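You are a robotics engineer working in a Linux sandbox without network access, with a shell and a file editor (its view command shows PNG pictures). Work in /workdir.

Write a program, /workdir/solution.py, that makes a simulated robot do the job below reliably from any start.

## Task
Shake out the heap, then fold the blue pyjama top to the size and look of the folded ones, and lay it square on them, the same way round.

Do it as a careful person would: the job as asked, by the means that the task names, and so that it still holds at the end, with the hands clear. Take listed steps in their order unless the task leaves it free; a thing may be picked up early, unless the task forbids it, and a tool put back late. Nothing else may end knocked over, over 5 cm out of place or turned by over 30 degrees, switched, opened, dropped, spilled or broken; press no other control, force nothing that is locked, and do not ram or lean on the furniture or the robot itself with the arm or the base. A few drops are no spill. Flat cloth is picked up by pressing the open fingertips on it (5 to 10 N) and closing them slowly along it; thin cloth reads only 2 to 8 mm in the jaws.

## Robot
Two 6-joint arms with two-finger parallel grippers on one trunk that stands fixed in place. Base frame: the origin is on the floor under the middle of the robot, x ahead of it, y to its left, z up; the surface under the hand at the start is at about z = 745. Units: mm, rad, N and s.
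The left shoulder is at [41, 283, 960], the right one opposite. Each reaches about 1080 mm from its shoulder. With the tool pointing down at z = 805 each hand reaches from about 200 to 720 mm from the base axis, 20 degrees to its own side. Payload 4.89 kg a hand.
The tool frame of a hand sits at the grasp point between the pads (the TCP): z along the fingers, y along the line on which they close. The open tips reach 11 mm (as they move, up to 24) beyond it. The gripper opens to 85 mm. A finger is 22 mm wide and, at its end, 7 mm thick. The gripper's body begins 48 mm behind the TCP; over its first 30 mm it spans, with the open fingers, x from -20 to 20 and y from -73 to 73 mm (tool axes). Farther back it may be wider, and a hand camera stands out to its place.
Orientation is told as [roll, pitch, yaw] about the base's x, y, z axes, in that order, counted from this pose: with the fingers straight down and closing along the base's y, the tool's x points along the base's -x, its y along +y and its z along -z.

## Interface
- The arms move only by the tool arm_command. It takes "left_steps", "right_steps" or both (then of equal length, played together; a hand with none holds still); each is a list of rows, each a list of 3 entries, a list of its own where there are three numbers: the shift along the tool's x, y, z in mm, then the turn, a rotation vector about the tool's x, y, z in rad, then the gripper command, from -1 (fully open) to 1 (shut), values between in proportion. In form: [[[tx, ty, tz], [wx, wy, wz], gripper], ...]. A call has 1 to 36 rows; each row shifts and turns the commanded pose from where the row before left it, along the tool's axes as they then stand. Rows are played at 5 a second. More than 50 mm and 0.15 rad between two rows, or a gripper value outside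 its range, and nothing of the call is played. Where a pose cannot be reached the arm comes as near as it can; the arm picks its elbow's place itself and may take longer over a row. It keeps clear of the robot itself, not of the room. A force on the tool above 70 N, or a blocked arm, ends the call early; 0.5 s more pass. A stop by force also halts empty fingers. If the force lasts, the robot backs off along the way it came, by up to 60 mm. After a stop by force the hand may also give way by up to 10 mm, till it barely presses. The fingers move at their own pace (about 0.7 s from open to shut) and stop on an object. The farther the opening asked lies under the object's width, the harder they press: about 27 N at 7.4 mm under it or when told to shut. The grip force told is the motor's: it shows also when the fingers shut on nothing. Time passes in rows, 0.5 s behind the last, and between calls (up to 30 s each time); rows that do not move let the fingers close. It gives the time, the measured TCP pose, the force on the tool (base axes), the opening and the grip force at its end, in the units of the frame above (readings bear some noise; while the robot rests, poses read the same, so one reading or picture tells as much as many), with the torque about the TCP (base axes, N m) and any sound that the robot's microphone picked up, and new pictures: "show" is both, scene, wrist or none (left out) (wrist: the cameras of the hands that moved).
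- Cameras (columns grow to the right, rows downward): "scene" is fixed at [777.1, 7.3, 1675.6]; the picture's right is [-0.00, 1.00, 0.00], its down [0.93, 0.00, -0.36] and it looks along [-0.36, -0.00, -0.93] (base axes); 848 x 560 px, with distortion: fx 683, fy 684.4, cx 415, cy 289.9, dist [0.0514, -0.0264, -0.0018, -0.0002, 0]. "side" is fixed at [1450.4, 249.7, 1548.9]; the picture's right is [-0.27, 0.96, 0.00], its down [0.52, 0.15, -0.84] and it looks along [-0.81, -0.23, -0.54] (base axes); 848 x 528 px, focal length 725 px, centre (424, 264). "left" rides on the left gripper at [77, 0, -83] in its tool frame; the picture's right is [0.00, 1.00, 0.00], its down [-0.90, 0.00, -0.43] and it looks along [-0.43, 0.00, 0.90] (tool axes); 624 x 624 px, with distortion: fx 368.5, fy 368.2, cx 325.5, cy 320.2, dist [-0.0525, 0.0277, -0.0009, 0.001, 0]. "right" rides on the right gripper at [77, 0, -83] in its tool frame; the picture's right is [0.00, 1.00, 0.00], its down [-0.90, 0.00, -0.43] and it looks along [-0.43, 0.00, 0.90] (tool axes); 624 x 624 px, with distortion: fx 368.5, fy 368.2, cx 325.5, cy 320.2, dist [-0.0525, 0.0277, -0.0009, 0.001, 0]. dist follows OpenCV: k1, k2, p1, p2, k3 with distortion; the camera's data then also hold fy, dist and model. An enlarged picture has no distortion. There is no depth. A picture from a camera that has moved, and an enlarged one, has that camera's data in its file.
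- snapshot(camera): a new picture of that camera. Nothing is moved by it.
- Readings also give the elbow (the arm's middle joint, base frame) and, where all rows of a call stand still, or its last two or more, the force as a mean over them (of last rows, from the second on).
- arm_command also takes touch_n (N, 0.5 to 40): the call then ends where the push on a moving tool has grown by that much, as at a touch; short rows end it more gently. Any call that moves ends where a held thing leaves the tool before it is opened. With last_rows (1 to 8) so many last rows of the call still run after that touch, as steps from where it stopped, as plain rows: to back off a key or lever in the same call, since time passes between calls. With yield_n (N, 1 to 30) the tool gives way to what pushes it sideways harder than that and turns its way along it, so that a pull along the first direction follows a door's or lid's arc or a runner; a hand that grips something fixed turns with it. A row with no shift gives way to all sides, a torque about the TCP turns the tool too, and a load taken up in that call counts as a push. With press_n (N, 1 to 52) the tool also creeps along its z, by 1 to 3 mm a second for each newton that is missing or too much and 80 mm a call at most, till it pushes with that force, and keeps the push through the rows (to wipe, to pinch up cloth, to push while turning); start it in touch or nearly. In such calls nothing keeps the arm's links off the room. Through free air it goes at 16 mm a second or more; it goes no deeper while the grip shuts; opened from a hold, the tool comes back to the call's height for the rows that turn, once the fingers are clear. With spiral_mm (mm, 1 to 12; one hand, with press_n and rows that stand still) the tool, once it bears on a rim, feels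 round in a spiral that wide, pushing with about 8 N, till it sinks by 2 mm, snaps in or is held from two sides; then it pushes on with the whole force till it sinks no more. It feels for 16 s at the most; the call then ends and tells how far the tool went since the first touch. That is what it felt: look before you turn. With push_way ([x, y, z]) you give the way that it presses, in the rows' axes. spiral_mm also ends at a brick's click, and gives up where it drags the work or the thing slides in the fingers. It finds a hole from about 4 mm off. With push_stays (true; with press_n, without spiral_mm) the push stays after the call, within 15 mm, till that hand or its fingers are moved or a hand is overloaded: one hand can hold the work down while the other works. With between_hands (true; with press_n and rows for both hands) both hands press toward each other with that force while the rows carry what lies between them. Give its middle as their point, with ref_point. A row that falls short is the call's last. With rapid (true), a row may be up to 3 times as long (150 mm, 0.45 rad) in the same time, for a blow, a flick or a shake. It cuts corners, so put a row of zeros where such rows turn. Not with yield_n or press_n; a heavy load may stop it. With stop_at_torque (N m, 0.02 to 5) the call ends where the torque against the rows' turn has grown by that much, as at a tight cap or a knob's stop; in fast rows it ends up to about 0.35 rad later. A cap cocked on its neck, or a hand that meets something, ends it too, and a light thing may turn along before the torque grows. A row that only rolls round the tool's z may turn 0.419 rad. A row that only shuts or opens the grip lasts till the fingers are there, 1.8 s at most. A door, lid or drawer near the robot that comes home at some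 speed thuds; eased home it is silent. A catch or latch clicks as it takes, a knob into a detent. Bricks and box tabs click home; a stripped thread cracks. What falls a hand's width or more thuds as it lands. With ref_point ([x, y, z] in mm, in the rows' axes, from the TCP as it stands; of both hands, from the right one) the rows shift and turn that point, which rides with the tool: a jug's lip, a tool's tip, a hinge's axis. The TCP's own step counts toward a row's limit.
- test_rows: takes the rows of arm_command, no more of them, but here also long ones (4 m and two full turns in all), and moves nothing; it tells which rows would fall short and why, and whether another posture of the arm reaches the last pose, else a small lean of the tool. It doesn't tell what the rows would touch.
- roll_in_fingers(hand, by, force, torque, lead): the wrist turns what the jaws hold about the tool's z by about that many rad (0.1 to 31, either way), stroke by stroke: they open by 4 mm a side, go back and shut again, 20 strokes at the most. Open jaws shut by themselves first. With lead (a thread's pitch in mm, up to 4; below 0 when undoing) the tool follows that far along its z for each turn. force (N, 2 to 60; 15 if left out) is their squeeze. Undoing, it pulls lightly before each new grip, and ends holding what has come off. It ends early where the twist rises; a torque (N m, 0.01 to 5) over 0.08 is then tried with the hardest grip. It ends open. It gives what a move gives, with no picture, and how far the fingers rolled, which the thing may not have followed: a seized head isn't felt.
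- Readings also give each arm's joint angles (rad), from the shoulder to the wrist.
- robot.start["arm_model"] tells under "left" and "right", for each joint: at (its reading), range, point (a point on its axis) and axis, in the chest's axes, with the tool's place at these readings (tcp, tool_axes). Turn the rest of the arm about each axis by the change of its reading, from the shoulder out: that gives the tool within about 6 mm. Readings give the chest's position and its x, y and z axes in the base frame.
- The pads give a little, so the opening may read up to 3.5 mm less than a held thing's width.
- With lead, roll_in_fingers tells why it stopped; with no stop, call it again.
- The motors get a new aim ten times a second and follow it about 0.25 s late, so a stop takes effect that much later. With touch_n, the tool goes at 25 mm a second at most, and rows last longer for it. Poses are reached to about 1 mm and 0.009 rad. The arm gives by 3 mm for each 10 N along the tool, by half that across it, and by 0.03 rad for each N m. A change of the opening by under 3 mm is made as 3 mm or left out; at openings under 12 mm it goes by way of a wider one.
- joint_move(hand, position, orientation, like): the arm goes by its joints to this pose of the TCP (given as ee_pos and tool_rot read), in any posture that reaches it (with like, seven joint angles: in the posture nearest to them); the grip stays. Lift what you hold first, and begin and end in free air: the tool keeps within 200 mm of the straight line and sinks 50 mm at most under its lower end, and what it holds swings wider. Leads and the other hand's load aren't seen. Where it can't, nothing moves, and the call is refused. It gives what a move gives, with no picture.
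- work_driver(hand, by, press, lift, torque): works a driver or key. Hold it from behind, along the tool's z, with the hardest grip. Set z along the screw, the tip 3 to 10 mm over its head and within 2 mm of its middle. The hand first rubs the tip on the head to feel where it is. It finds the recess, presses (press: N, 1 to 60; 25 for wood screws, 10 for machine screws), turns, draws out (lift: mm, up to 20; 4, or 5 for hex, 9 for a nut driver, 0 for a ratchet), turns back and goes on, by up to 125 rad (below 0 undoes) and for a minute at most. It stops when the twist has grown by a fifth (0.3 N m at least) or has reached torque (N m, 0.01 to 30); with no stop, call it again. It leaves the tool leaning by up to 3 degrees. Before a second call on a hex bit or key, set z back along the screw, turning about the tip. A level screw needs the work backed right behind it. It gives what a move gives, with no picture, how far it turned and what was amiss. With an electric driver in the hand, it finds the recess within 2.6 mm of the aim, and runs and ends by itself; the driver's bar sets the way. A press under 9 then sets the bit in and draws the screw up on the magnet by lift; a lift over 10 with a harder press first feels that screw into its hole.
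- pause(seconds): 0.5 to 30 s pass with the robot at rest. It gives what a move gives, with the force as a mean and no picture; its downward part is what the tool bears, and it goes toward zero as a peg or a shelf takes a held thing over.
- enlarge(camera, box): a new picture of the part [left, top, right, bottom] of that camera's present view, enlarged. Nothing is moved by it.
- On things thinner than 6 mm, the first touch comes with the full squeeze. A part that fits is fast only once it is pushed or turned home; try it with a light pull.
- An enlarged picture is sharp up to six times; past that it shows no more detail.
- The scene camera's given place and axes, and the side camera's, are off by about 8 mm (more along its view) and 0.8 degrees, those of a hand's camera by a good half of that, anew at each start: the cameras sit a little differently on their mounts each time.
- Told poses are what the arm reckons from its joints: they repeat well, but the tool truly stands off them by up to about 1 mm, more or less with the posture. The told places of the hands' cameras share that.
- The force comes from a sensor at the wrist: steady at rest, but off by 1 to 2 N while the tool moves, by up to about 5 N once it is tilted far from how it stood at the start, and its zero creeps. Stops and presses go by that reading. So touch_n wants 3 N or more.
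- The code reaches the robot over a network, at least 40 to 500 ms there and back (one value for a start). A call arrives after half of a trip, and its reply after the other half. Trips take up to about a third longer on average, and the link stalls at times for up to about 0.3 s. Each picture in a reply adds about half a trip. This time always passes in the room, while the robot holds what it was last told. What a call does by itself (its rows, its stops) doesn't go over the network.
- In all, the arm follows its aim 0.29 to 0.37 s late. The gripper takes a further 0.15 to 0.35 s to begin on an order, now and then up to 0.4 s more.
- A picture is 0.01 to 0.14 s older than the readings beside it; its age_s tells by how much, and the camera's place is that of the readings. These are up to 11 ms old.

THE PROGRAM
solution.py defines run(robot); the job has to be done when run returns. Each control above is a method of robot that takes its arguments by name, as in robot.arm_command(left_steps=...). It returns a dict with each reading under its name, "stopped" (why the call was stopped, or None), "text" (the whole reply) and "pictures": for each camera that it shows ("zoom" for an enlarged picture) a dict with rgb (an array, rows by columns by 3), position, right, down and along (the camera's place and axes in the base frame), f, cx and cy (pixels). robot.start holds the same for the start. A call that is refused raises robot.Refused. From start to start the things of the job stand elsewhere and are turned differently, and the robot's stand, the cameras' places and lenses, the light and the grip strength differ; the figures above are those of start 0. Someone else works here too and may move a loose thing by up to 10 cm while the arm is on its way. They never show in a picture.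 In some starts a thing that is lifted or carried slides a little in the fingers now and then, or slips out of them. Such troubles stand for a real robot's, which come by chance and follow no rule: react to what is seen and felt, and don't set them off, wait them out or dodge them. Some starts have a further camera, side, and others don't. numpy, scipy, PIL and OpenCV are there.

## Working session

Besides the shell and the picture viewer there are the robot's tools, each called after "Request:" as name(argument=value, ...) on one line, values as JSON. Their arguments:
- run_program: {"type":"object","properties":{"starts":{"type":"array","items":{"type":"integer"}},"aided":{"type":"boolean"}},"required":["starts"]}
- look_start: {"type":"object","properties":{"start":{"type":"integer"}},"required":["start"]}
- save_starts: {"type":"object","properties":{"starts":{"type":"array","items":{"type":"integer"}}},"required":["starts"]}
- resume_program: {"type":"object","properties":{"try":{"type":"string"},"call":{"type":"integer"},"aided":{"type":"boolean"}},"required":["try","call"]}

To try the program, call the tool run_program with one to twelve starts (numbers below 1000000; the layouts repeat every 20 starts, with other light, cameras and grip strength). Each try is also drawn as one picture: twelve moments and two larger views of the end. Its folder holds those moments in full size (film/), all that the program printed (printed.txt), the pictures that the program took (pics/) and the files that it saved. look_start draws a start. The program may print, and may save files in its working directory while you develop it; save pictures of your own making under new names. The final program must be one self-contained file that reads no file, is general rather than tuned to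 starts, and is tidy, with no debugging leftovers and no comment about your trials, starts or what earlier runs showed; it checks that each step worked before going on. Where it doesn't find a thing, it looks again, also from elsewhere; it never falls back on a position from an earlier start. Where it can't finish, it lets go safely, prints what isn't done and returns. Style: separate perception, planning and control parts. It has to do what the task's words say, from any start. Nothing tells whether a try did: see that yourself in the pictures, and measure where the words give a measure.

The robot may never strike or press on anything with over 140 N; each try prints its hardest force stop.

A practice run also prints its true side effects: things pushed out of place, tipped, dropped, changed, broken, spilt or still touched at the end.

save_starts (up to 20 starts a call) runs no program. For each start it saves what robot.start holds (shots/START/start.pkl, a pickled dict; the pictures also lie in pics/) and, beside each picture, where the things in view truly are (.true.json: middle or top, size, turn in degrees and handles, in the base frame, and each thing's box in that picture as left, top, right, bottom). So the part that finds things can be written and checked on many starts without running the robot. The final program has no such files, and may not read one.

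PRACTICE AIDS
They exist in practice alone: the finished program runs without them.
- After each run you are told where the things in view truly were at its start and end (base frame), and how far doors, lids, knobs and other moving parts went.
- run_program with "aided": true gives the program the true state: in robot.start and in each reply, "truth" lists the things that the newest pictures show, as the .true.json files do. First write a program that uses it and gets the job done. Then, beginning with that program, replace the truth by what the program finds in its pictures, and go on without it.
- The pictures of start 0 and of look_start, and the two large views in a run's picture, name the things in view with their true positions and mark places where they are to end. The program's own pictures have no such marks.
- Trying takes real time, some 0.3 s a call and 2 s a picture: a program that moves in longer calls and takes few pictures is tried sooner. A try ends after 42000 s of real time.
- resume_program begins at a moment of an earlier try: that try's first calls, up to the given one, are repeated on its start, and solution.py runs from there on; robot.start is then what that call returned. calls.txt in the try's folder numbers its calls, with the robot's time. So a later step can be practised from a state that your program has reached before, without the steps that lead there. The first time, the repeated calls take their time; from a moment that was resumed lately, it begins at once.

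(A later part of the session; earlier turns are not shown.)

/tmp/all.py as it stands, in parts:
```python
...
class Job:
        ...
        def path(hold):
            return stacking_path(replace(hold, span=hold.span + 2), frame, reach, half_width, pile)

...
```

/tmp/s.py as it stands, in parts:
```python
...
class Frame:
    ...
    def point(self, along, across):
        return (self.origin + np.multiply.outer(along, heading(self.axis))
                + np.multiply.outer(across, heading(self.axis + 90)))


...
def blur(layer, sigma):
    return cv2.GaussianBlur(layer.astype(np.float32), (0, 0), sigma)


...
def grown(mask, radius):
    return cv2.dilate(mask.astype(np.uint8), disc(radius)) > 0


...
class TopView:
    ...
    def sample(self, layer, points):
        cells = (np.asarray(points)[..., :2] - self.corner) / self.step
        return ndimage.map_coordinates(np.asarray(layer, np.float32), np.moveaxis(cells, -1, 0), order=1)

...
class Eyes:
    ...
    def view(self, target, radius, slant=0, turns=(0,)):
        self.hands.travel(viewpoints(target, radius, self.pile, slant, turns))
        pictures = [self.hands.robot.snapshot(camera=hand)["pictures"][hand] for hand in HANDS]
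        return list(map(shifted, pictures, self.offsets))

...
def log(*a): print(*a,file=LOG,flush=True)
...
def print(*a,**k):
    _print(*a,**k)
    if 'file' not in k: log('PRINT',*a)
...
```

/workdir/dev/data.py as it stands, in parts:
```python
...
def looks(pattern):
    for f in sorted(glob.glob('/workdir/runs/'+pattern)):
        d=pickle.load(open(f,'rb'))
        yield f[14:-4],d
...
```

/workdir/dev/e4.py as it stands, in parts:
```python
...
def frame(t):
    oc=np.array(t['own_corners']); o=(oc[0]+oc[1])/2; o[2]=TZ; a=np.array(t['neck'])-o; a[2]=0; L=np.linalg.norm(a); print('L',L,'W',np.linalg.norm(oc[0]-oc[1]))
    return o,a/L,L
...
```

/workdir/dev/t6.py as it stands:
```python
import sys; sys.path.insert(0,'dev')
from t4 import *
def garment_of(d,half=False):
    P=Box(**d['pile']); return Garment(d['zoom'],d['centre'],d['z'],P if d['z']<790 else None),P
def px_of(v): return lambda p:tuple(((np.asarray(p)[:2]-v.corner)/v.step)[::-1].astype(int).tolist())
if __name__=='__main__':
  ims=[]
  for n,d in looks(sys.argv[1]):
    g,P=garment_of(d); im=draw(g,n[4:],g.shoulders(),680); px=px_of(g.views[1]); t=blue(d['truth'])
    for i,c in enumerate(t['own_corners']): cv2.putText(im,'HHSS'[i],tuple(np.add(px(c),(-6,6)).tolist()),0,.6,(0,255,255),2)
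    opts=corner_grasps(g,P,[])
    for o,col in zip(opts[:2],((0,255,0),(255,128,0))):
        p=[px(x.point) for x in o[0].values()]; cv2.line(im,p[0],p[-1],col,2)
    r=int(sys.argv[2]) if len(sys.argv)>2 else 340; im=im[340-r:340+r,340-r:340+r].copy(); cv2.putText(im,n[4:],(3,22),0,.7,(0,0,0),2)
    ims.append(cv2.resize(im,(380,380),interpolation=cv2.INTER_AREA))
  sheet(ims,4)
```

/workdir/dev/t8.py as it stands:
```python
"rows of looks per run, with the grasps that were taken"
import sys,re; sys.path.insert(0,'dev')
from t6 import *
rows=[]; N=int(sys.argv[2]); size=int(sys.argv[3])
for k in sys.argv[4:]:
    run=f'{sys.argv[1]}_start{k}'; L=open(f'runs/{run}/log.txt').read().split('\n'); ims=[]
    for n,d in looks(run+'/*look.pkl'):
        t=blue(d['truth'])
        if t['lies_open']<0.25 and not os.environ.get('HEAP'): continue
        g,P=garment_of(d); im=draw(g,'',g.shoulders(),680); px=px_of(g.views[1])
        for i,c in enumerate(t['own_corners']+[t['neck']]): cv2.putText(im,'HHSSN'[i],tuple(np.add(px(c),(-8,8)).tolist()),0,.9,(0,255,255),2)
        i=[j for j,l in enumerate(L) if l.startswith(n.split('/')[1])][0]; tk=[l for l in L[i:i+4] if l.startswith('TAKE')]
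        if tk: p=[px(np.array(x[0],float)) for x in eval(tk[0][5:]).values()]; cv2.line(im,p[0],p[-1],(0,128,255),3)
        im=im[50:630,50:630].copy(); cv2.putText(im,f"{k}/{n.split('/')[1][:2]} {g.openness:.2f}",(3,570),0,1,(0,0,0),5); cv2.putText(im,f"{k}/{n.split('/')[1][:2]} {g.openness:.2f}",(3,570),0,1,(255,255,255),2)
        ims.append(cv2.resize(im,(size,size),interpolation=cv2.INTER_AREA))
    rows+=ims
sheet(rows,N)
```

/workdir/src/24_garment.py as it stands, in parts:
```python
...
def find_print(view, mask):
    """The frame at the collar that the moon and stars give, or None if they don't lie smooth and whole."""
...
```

View /tmp/m.png

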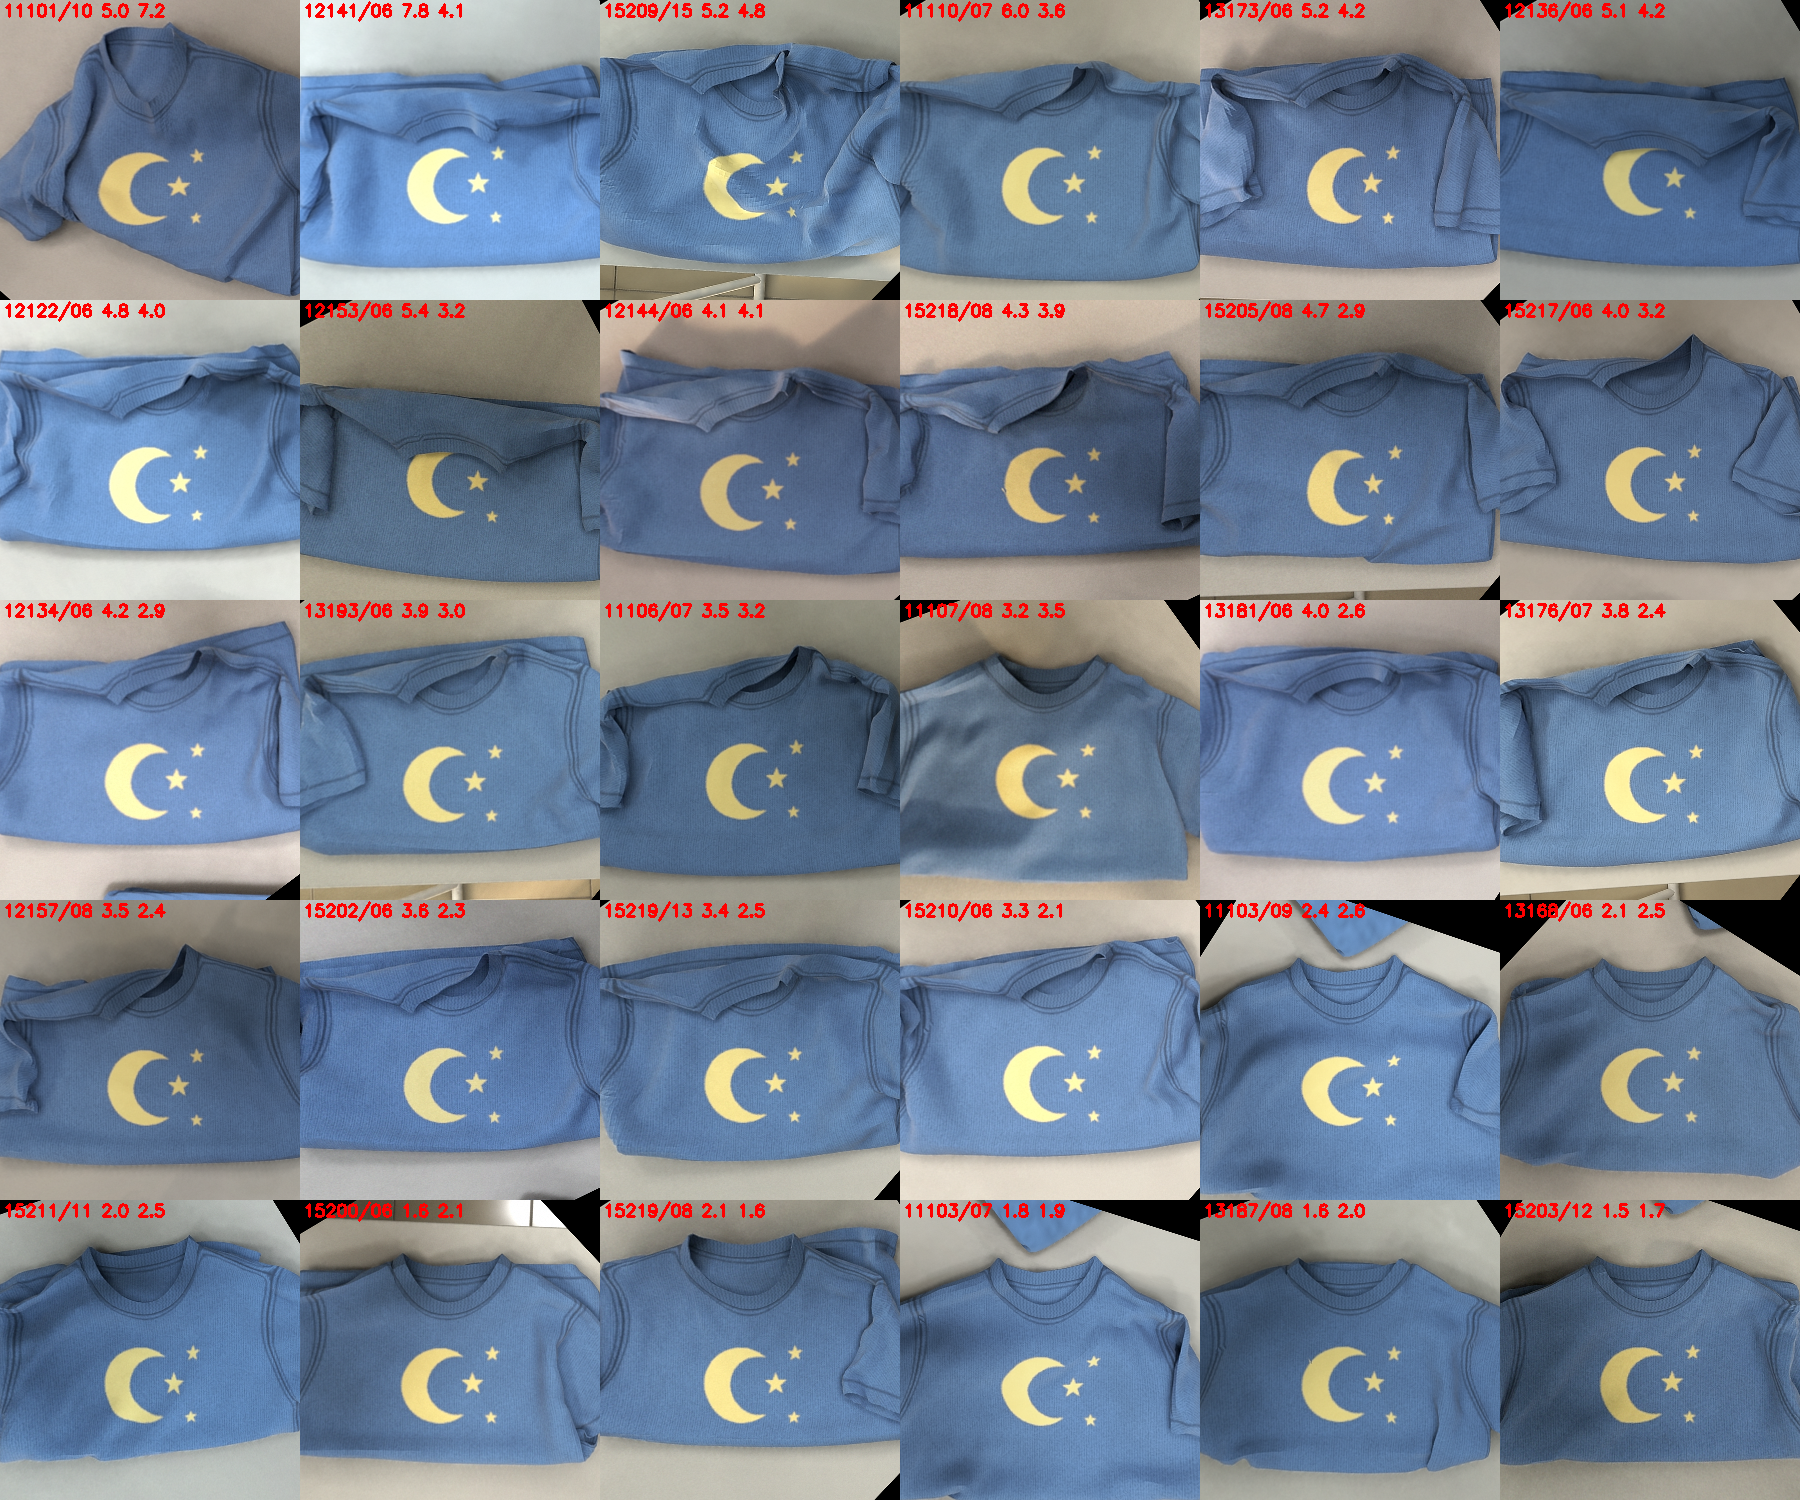

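```bash
cd /workdir; for k in 202 205 209 210 217 218 219; do echo == $k; awk '/STEP fold_bottom/{f=1;s=""} f{s=s"\n"$0} /_half/{if(f){last=s;f=0}} END{print last}' runs/015_start$k/log.txt | grep -E 'TAKE|route|_half' | awk '{if($1=="route"){r=$0}else{if(r)print substr(r,length(r)-250);r="";print}}' | cut -c1-260; done
```

```text
== 202
TAKE {'left': ([696, -178], 7, -83, [0, 0]), 'right': ([784, -390], 37, -53, [0, 0])}
843], -95, [0, 0])}, {'l': ([923, 155, 817], -125, [0, 0]), 'r': ([844, -63, 817], -95, [0, 0])}, {'l': ([940, 149, 795], -125, [6, 0]), 'r': ([860, -69, 795], -95, [0, 0])}, {'l': ([940, 149, 765], -125, [6, 0]), 'r': ([860, -69, 765], -95, [0, 0])}]
06_half open 0.45 shoulders None print ([930, 28], 156) neck 0.82
== 205
TAKE {'left': ([688, -319], 34, -56, [9, -13]), 'right': ([862, -469], 64, -26, [0, 0])}
4], -116, [0, 0])}, {'l': ([909, 274, 817], -149, [0, 0]), 'r': ([746, 111, 817], -119, [0, 0])}, {'l': ([921, 261, 795], -150, [0, 0]), 'r': ([759, 99, 795], -120, [0, 0])}, {'l': ([921, 261, 765], -150, [0, 0]), 'r': ([759, 99, 765], -120, [0, 0])}]
08_half open 0.43 shoulders None print ([861, 148], 133) neck 0.96
== 209
TAKE {'left': ([716, -103], 5, -85, [0, 0]), 'right': ([794, -319], 35, -55, [0, 0])}
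, -113, [0, 0])}, {'l': ([870, 315, 816], -146, [0, 0]), 'r': ([705, 150, 816], -115, [0, 0])}, {'l': ([882, 302, 795], -147, [0, 0]), 'r': ([718, 138, 795], -117, [0, 0])}, {'l': ([882, 302, 765], -147, [0, 0]), 'r': ([718, 138, 765], -117, [0, 0])}]
15_half open 0.43 shoulders None print ([824, 207], 138) neck 0.85
== 210
TAKE {'left': ([685, 203], -25, 65, [0, 0]), 'right': ([646, -24], 5, 95, [0, 0])}
: ([674, 42, 845], 60, [0, 0])}, {'l': ([869, 175, 818], 30, [0, 0]), 'r': ([705, 11, 818], 60, [0, 0])}, {'l': ([882, 162, 796], 30, [0, 0]), 'r': ([718, -2, 796], 60, [0, 0])}, {'l': ([882, 162, 765], 30, [0, 0]), 'r': ([718, -2, 765], 60, [0, 0])}]
06_half open 0.45 shoulders None print ([831, 56], 134) neck 0.91
== 217
TAKE {'left': ([654, -243], 36, -54, [0, 0]), 'right': ([834, -387], 66, -24, [0, 0])}
, 0])}, {'l': ([890, -85, 818], -150, [12, -12]), 'r': ([725, -250, 818], -120, [0, 0])}, {'l': ([902, -98, 796], -150, [18, -6]), 'r': ([738, -262, 796], -120, [0, 0])}, {'l': ([902, -98, 765], -150, [18, -6]), 'r': ([738, -262, 765], -120, [0, 0])}]
06_half open 0.41 shoulders None print ([846, -211], 139) neck 1.0
== 218
TAKE {'left': ([678, -258], 31, -59, [2, -3]), 'right': ([844, -418], 61, -29, [0, 0])}
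95, [0, 0])}, {'l': ([963, 75, 816], -125, [12, -12]), 'r': ([884, -143, 816], -95, [0, 0])}, {'l': ([980, 69, 794], -125, [18, -6]), 'r': ([900, -149, 794], -95, [0, 0])}, {'l': ([980, 69, 764], -125, [18, -6]), 'r': ([900, -149, 764], -95, [0, 0])}]
08_half open 0.41 shoulders None print ([985, -65], 157) neck 0.61
== 219
TAKE {'left': ([782, 350], -50, 40, [0, 0]), 'right': ([649, 162], -20, 70, [0, 0])}
 ([695, 101, 843], 60, [0, 0])}, {'l': ([890, 235, 816], 30, [0, 0]), 'r': ([725, 70, 816], 60, [0, 0])}, {'l': ([902, 222, 795], 30, [0, 0]), 'r': ([738, 58, 795], 60, [0, 0])}, {'l': ([902, 222, 765], 30, [0, 0]), 'r': ([738, 58, 765], 60, [0, 0])}]
13_half open 0.45 shoulders None print ([842, 115], 133) neck 0.78
```

```bash
cd /workdir; python3 dev/t7.py '015_*/*stack.pkl' 4 | cut -c1-250 && echo ok
```

```text
015_start200/07_stack corners [[92, -66], [94, 86], [-98, 76], [-90, -98]] neck [-100.   -5.] top 842.0 c [8. 2.] 0.26 ('print', array([-111.,    2.]), 2.6, 'out', np.float64(3.0), 'pile', array([0., 0.]), np.float64(1.4))
015_start202/07_stack corners [[-107, -78], [100, -79], [97, 86], [-90, 99]] neck [-122.    7.] top 833.0 c [7. 1.] 0.28 ('print', array([-99.,  13.]), -2.9, 'out', np.float64(11.0), 'pile', array([ 3., -2.]), np.float64(-0.2))
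015_start203/13_stack corners [[-118, -77], [77, -100], [101, 79], [-80, 102]] neck [-95.  12.] top 832.0 c [ 3. -1.] 0.27 ('print', array([-103.,   13.]), -4.3, 'out', np.float64(15.0), 'pile', array([4., 1.]), np.float64(-0.8))
015_start205/09_stack corners [[-94, -97], [107, -82], [113, 82], [-87, 86]] neck [-112.   -6.] top 836.0 c [8. 1.] 0.28 ('print', array([-102.,    6.]), -2.5, 'out', np.float64(7.0), 'pile', array([ 5., -0.]), np.float64(0.3))
015_start207/07_stack corners [[-106, -81], [107, -90], [98, 90], [-86, 91]] neck [-99.   2.] top 829.0 c [ 6. -4.] 0.28 ('print', array([-109.,   -2.]), 3.2, 'out', np.float64(13.0), 'pile', array([1., 1.]), np.float64(1.2))
015_start209/16_stack corners [[-101, -86], [93, -89], [108, 85], [-93, 86]] neck [-104.    5.] top 833.0 c [6. 2.] 0.28 ('print', array([-102.,    6.]), -1.5, 'out', np.float64(11.0), 'pile', array([5., 0.]), np.float64(-0.1))
015_start210/07_stack corners [[-107, -90], [103, -82], [90, 84], [-106, 91]] neck [-125.   10.] top 830.0 c [-4. -1.] 0.28 ('print', array([-107.,    6.]), -0.8, 'out', np.float64(18.0), 'pile', array([ 0., -1.]), np.float64(0.7))
015_start211/12_stack corners [[-93, -95], [104, -86], [89, 91], [-107, 89]] neck [-105.   -2.] top 830.0 c [ 5. -1.] 0.28 ('print', array([-102.,    7.]), -2.7, 'out', np.float64(11.0), 'pile', array([ 5., -0.]), np.float64(-0.2))
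015_start215/12_stack corners [[-100, -79], [124, -81], [102, 86], [-101, 88]] neck [-112.    8.] top 831.0 c [15.  2.] 0.29 ('print', array([-105.,   12.]), -1.2, 'out', np.float64(14.0), 'pile', array([6., 1.]), np.float64(-1.0))
015_start217/07_stack corners [[99, -67], [110, 83], [-97, 88], [-103, -92]] neck [-116.    3.] top 836.0 c [8. 0.] 0.28 ('print', array([-108.,    4.]), 1.6, 'out', np.float64(9.0), 'pile', array([0., 1.]), np.float64(1.0))
015_start218/09_stack corners [[-102, -85], [103, -83], [99, 85], [-90, 91]] neck [-112.   -5.] top 826.0 c [6. 1.] 0.27 ('print', array([-103.,    6.]), -1.2, 'out', np.float64(7.0), 'pile', array([ 3., -1.]), np.float64(-0.8))
015_start219/14_stack corners [[-106, -87], [100, -82], [96, 87], [-105, 80]] neck [-116.    1.] top 832.0 c [7. 1.] 0.29 ('print', array([-100.,   11.]), -0.9, 'out', np.float64(16.0), 'pile', array([3., 0.]), np.float64(0.6))
ok
```

View /tmp/m.png

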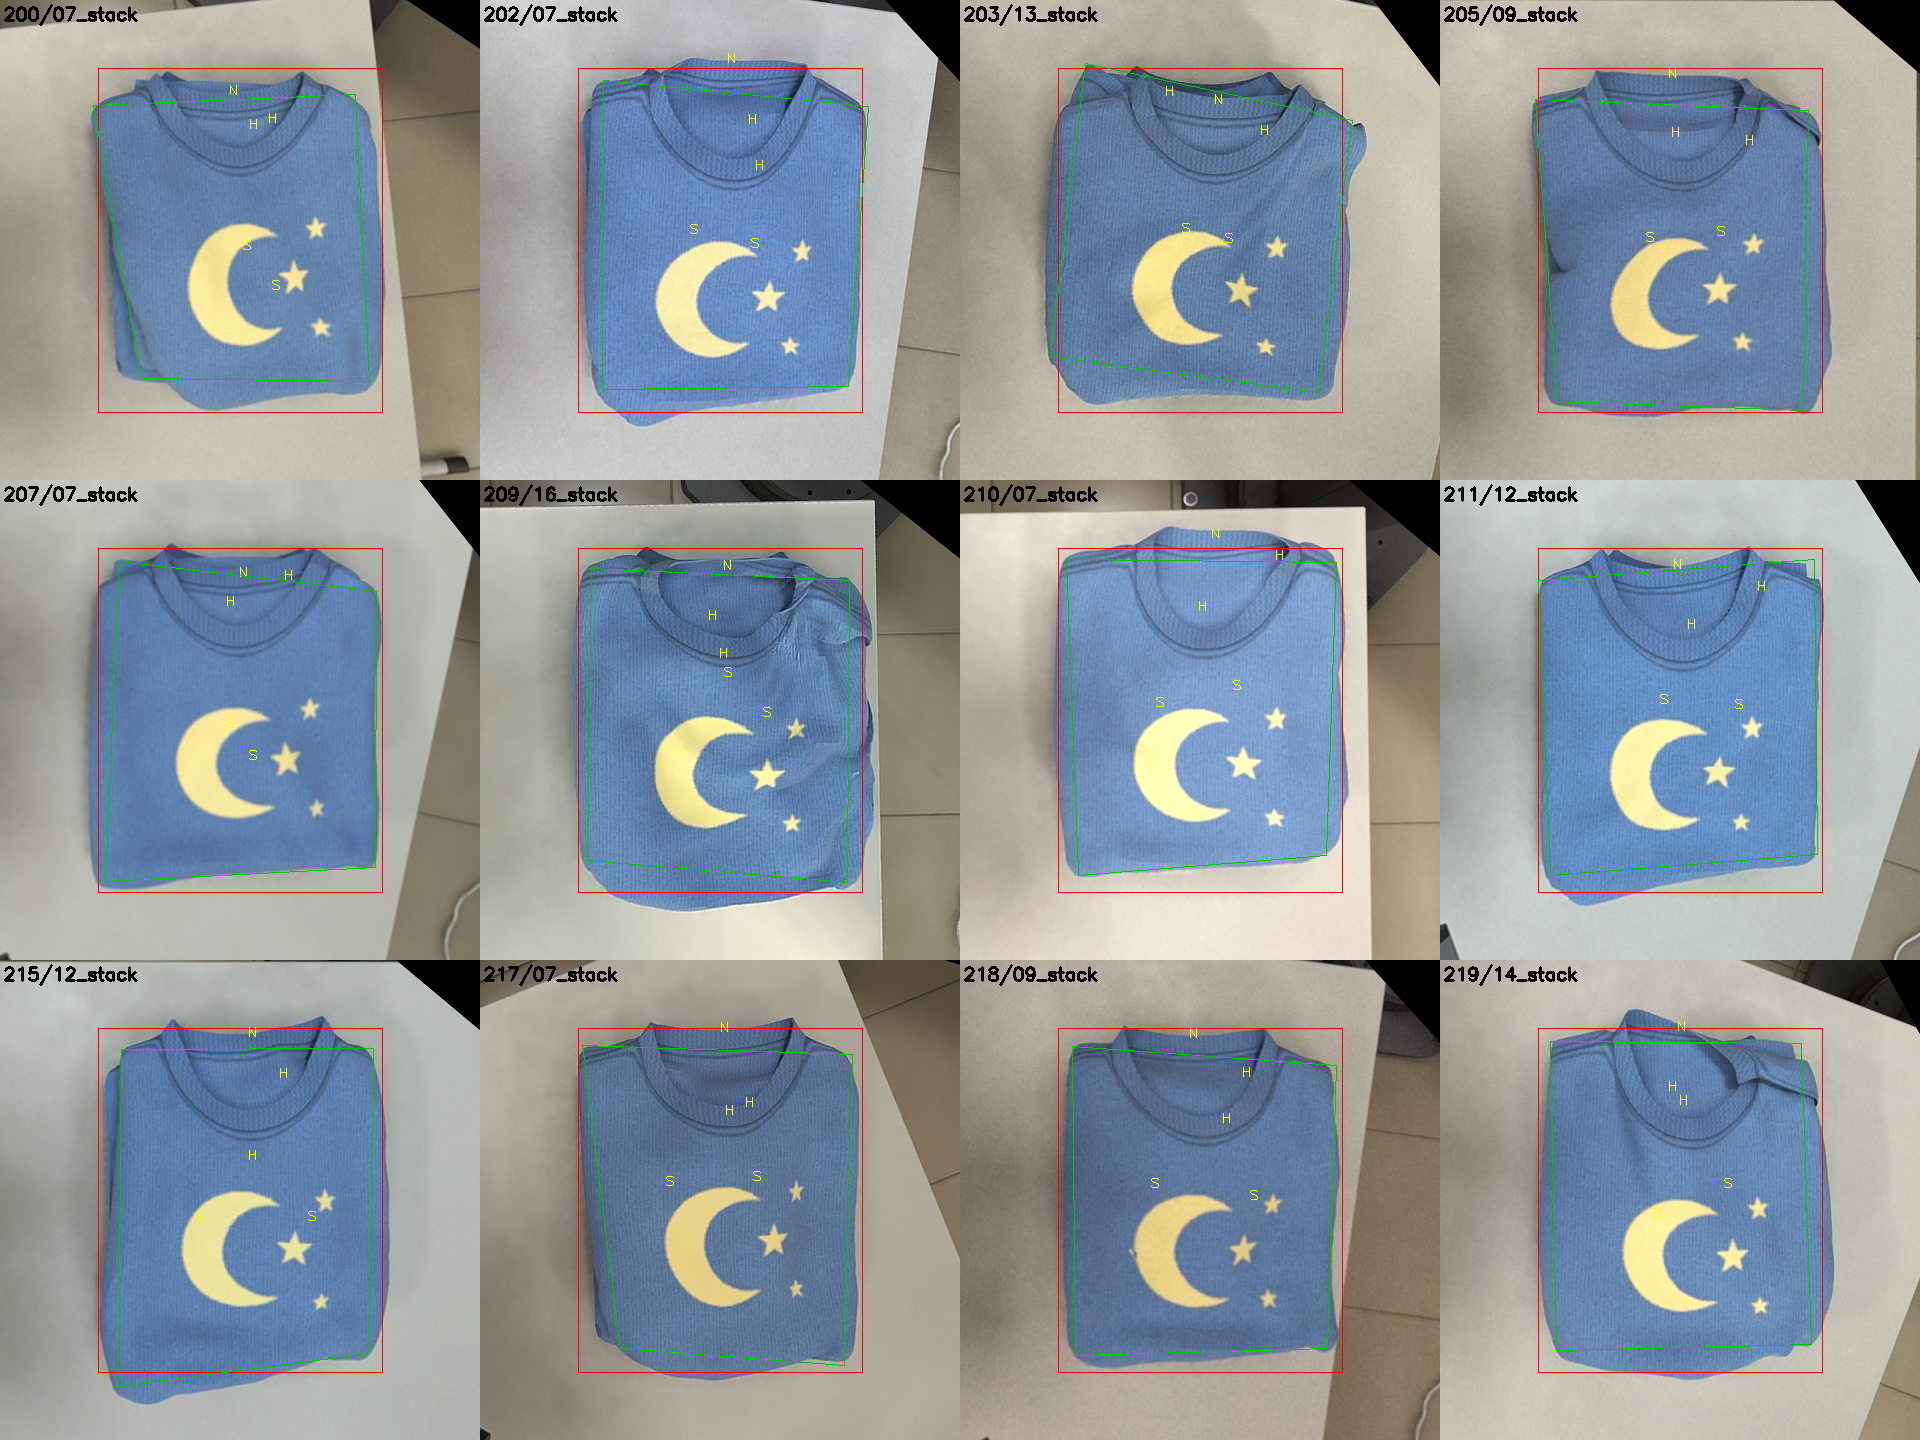

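```bash
cd /workdir; cat > dev/t14.py <<'EOF'
"grasp type -> outcome"
import glob,json,re,numpy as np,sys
for f in sorted(glob.glob('runs/01[1-5]_start*/log.txt')+glob.glob('runs/00[89]_start*/log.txt')+glob.glob('runs/010_start*/log.txt')):
    L=open(f).read().split('\n'); out=[]; t=None; tk=None
    for l in L:
        m=re.match(r'(\d+)_(look|half|stack) open ([\d.]+) shoulders (\S+)',l)
        if m: out.append('%s%s%s'%({'look':'','half':'HALF','stack':'STACK'}[m[2]],m[3][1:],'*' if m[4]!='None' else '')); continue
        if l.startswith('   truth'): t=json.loads(l[9:])
        if l.startswith('TAKE') and t:
            P=np.array([c[:2] for c in t['own_corners']+[t['neck']]],float); s=''
            pts=[np.array(x[0],float) for x in eval(l[5:]).values()]
            for p in pts:
                d=np.linalg.norm(P-p,axis=1); s+=['H','H','S','S','N'][d.argmin()]+('rl'[(0,1,1,0)[d.argmin()]] if d.argmin()<4 else '') if d.min()<65 else '?'
            out.append('['+s+']')
        if l.startswith('STEP spread'): out[-1]+={'[385':'h','[384':'s','[Non':''}.get(l[12:16],'')
        if l.startswith('STEP fold'): out.append('F')
        if l.startswith('PRINT Look'): out.append('!')
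    k=int(f.split('start')[1].split('/')[0].split('_')[0])
    if k%20 in (3,9,19,5,11,17,18) or len(out)>14: print(f[5:8],k,' '.join(out))
EOF
python3 dev/t14.py
```

```text
010 11 .17
010 3 .18
010 5 .16
010 9 .19
011 101 .19 [SrSl] ! .19 [SrSl] ! .19 [SrSl] .65 [HrHl]h .81* [??] F HALF.51* ! .53* [NSl] F HALF.43 !
011 103 .17 [?Sr] .38 [Sl?] .53 [HlHr]h .77* [??] F HALF.46* ! .47* [Hl?] F HALF.46* !
011 105 .18 [SrSl]
011 109 .18 [?Sr] .48 [HlSl] .46* [??] .82 [HrHl]h
011 111 .17 [SrSl] ! .19 [SrSl] .58 [HrHl]h .64 [SrN]
012 138 .17 [SrSl] .50 [SrHl] .41 [SrHr] .34 [SrHl]
012 157 .17 [SrSl] .39 [SrHl] .48 [SrSl] .64 [HrHl]h .81* F [??] HALF.43 [?Hl] STACK.25 !
012 159 .16 [?Sr] .47 [?Sl] .44* [??] .76 [HrHl]h .65 [SrSl]
013 163 .19 [SlHr]
013 168 .18 [SlSr] .57 [HlHr]h .79* F [??] HALF.40* [?Hl] STACK.23 ! STACK.23 [HlN]h .35 [SlSr]
013 181 .19 [SrSl] .64 [HrHl]h .82* F [??] HALF.44 [??] STACK.26 ! STACK.26 [HlHr]h .48 [HlSr]
013 187 .19 [SlSr] ! .19 [SlSr] ! .20 [SlSr] .57 [HlHr]h .81* F [Sl?] HALF.45* [?Hl] STACK.23 !
013 198 .18 [SrSl] .52* [HrHl]s .68 [SrN] .77 [HrHl]h .83 [SrSl]
014 163 .19 [SlHr]
014 198 .18 [SrSl]
015 203 .18 [SlHr] .46 [?Sr] .44 [?Sr] .28 [SlHl] .77* F [SrHr] .79* F [HlHr]h .69 [SlSr] .68 [HlHr]h .80* F [Sl?] HALF.42* [?Hl] STACK.26
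015 205 .18 [SrSl] .59 [HrHl]h .70* [??]s .86* F [HrHl]h .85* F [??] HALF.43 [?Hl] STACK.25
015 209 .18 [?Sr] .51* [?Sl]s .52* [??] ! .52 [?Sl]h .66 [N?] .44 [N?] .35 [N?] .47 [?Hl]h .53 [?N] .44 [SrSl] .66 [HrHl]h .79* F [??] HALF.43 [??] STACK.26
015 211 .17 [SrSl] .49 [HlSl] .72* [HrN] .64 [HlSl] .72* [HrN] .61 [HrHl]h .54 [SlHl] .66* F [??] HALF.40 [?Hl] STACK.25
015 215 .18 [SlSr] .58 [HlHr]h .81* F [??] HALF.39 ! .41 [SlHr] .42 [SlHl] .67 [HrHl]h .74* F [Sr?] HALF.44* [?Hl] STACK.25
015 217 .18 [SrSl] .67 [HrHl]h .83* F [??] HALF.41 [?Sl] STACK.26
015 218 .17 [SrSl] .40 [SrHl] .50 [SrSl] .59 [HrHl]h .79* F [?Sl] HALF.41 [?Hl] STACK.24
015 219 .18 [SlHr] .39 [Hr?] .38 [HrSr] .62 [HlSl] .90* F [??] HALF.45 ! .46 [HrHl]h .34 [SrHr] .56 [HrHl]h .78* F [Sr?] HALF.45 [??] STACK.27
```

```bash
cd /workdir; python3 dev/t8.py 015 6 320 203 219 211 215 && echo ok
```

```text
ok
```

View /tmp/m.png

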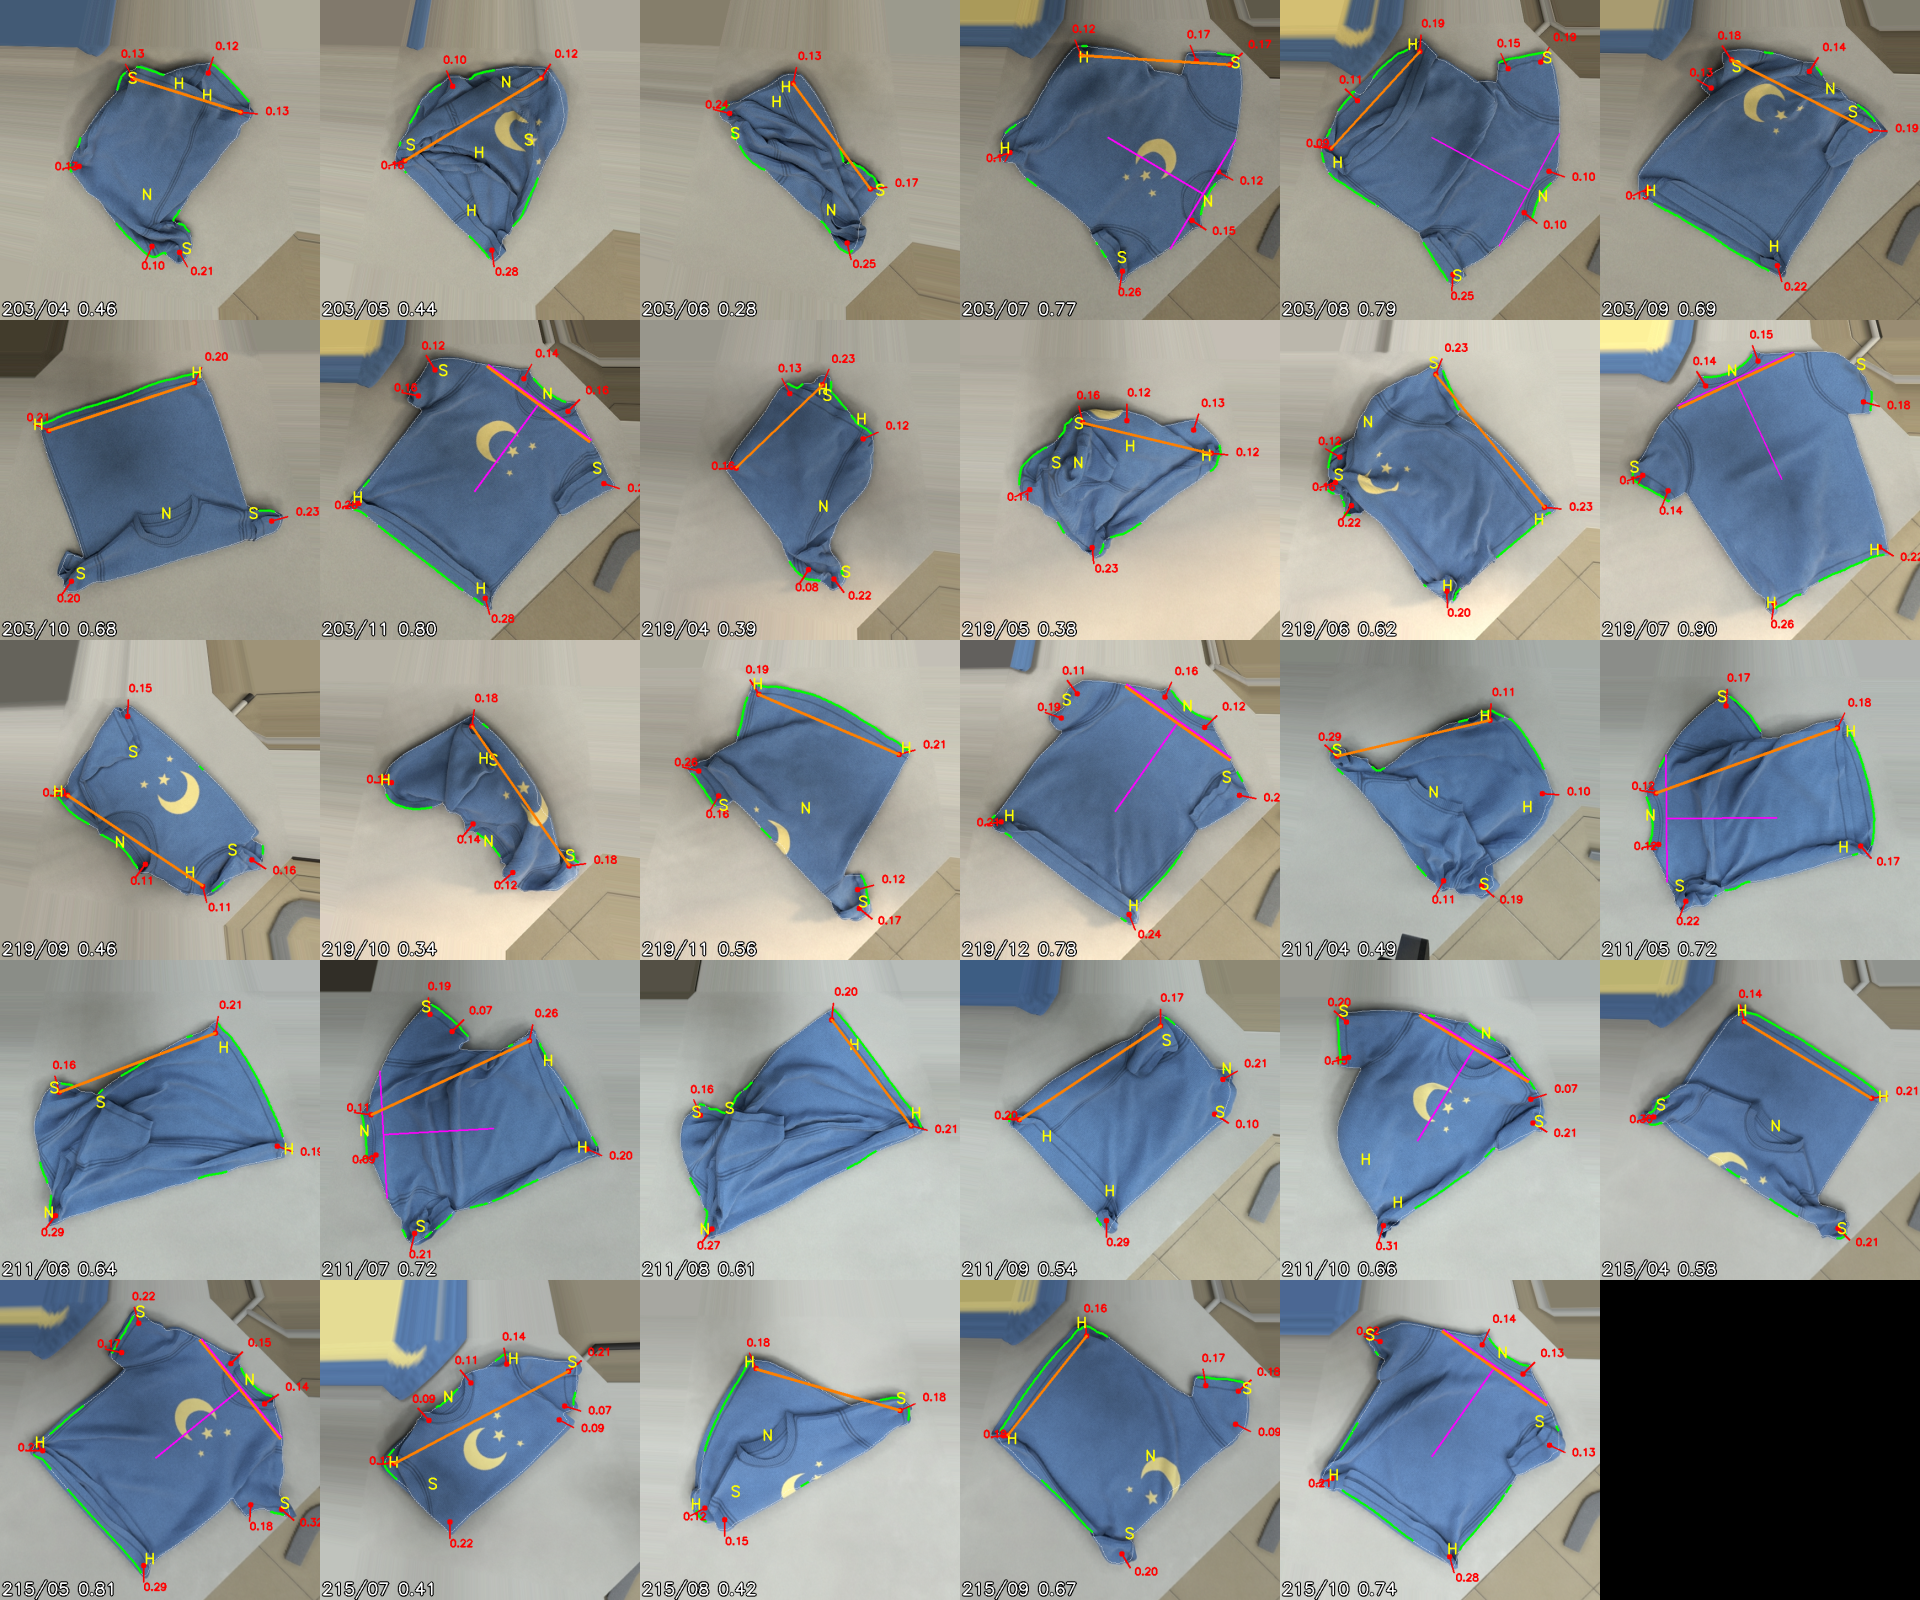

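```bash
cd /workdir; cat dev/sub.py; cat > dev/t15.py <<'EOF'
import sys; sys.path.insert(0,'dev')
from t7 import *
def rough(view,frame,s1,s2,q):
    weight=(~grown(~view.blue,6)).astype('f4')
    fine,coarse=(blur(view.shade*weight,s)/np.maximum(blur(weight,s),1e-3) for s in (s1,s2))
    chest=frame.point(np.arange(88,181,2.)[:,None],np.arange(-74,75,2.))
    b=view.sample(fine-coarse,chest)[view.sample(weight,chest)>.9]
    return 100*float(np.sqrt(np.mean(b**2)) if q is None else np.percentile(np.abs(b),q))
for kind in ('half','stack'):
  res=[]
  for n,d in looks('01[1-5]_*/*%s.pkl'%kind):
    g,P=garment_of(d)
    if not g.front: continue
    fs=[(v,find_print(v,m)) for v,m in zip(g.views,g.masks)]
    res.append((n[1:3]+n[9:15],[np.mean([rough(v,f,*p) for v,f in fs if f]) for p in ((1.5,5,None),(2.5,9,None),(1.5,5,85),(1.5,4,95))]))
  for i in range(4): print(kind,i,[(n,round(float(r[i]),2)) for n,r in sorted(res,key=lambda x:-x[1][i])[:7]],round(float(np.median([r[i] for n,r in res])),2))
EOF
python3 dev/t15.py
```

```text
def sub(path,*pairs):
    s=open(path).read()
    for a,b in pairs:
        assert s.count(a)==1,(path,a,s.count(a)); s=s.replace(a,b)
    open(path,'w').write(s)
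def between(path,a,b,new):
    s=open(path).read(); i=s.index(a); j=s.index(b,i) if b else len(s); open(path,'w').write(s[:i]+new+s[j:])
half 0 [('12153/06', 3.77), ('12136/06', 3.34), ('11101/10', 2.91), ('15209/15', 2.75), ('12141/06', 2.2), ('11107/08', 1.48), ('15218/08', 1.12)] 0.77
half 1 [('12153/06', 4.21), ('11101/10', 4.18), ('12136/06', 3.9), ('15209/15', 3.86), ('12141/06', 3.28), ('11107/08', 2.41), ('15218/08', 1.82)] 1.02
half 2 [('12153/06', 4.0), ('12136/06', 3.78), ('15209/15', 3.74), ('11101/10', 2.17), ('12141/06', 1.82), ('11107/08', 1.74), ('15218/08', 1.43)] 1.08
half 3 [('12153/06', 6.69), ('12136/06', 5.24), ('15209/15', 4.45), ('11101/10', 3.74), ('12141/06', 3.37), ('11107/08', 2.24), ('15218/08', 1.83)] 1.23
stack 0 [('12136/07', 4.82), ('15209/16', 1.5), ('12141/07', 1.13), ('15203/13', 0.97), ('15218/09', 0.87), ('15219/14', 0.84), ('13173/07', 0.8)] 0.74
stack 1 [('12136/07', 5.59), ('15209/16', 2.15), ('12141/07', 2.01), ('15203/13', 1.21), ('15207/07', 1.13), ('15210/07', 1.12), ('15218/09', 1.12)] 0.96
stack 2 [('12136/07', 4.17), ('15209/16', 2.08), ('12141/07', 1.57), ('15203/13', 1.31), ('15218/09', 1.23), ('15219/14', 1.17), ('13173/07', 1.16)] 1.04
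stack 3 [('12136/07', 9.21), ('15209/16', 2.37), ('12141/07', 1.74), ('15203/13', 1.63), ('15218/09', 1.45), ('15219/14', 1.37), ('13173/07', 1.33)] 1.19
```

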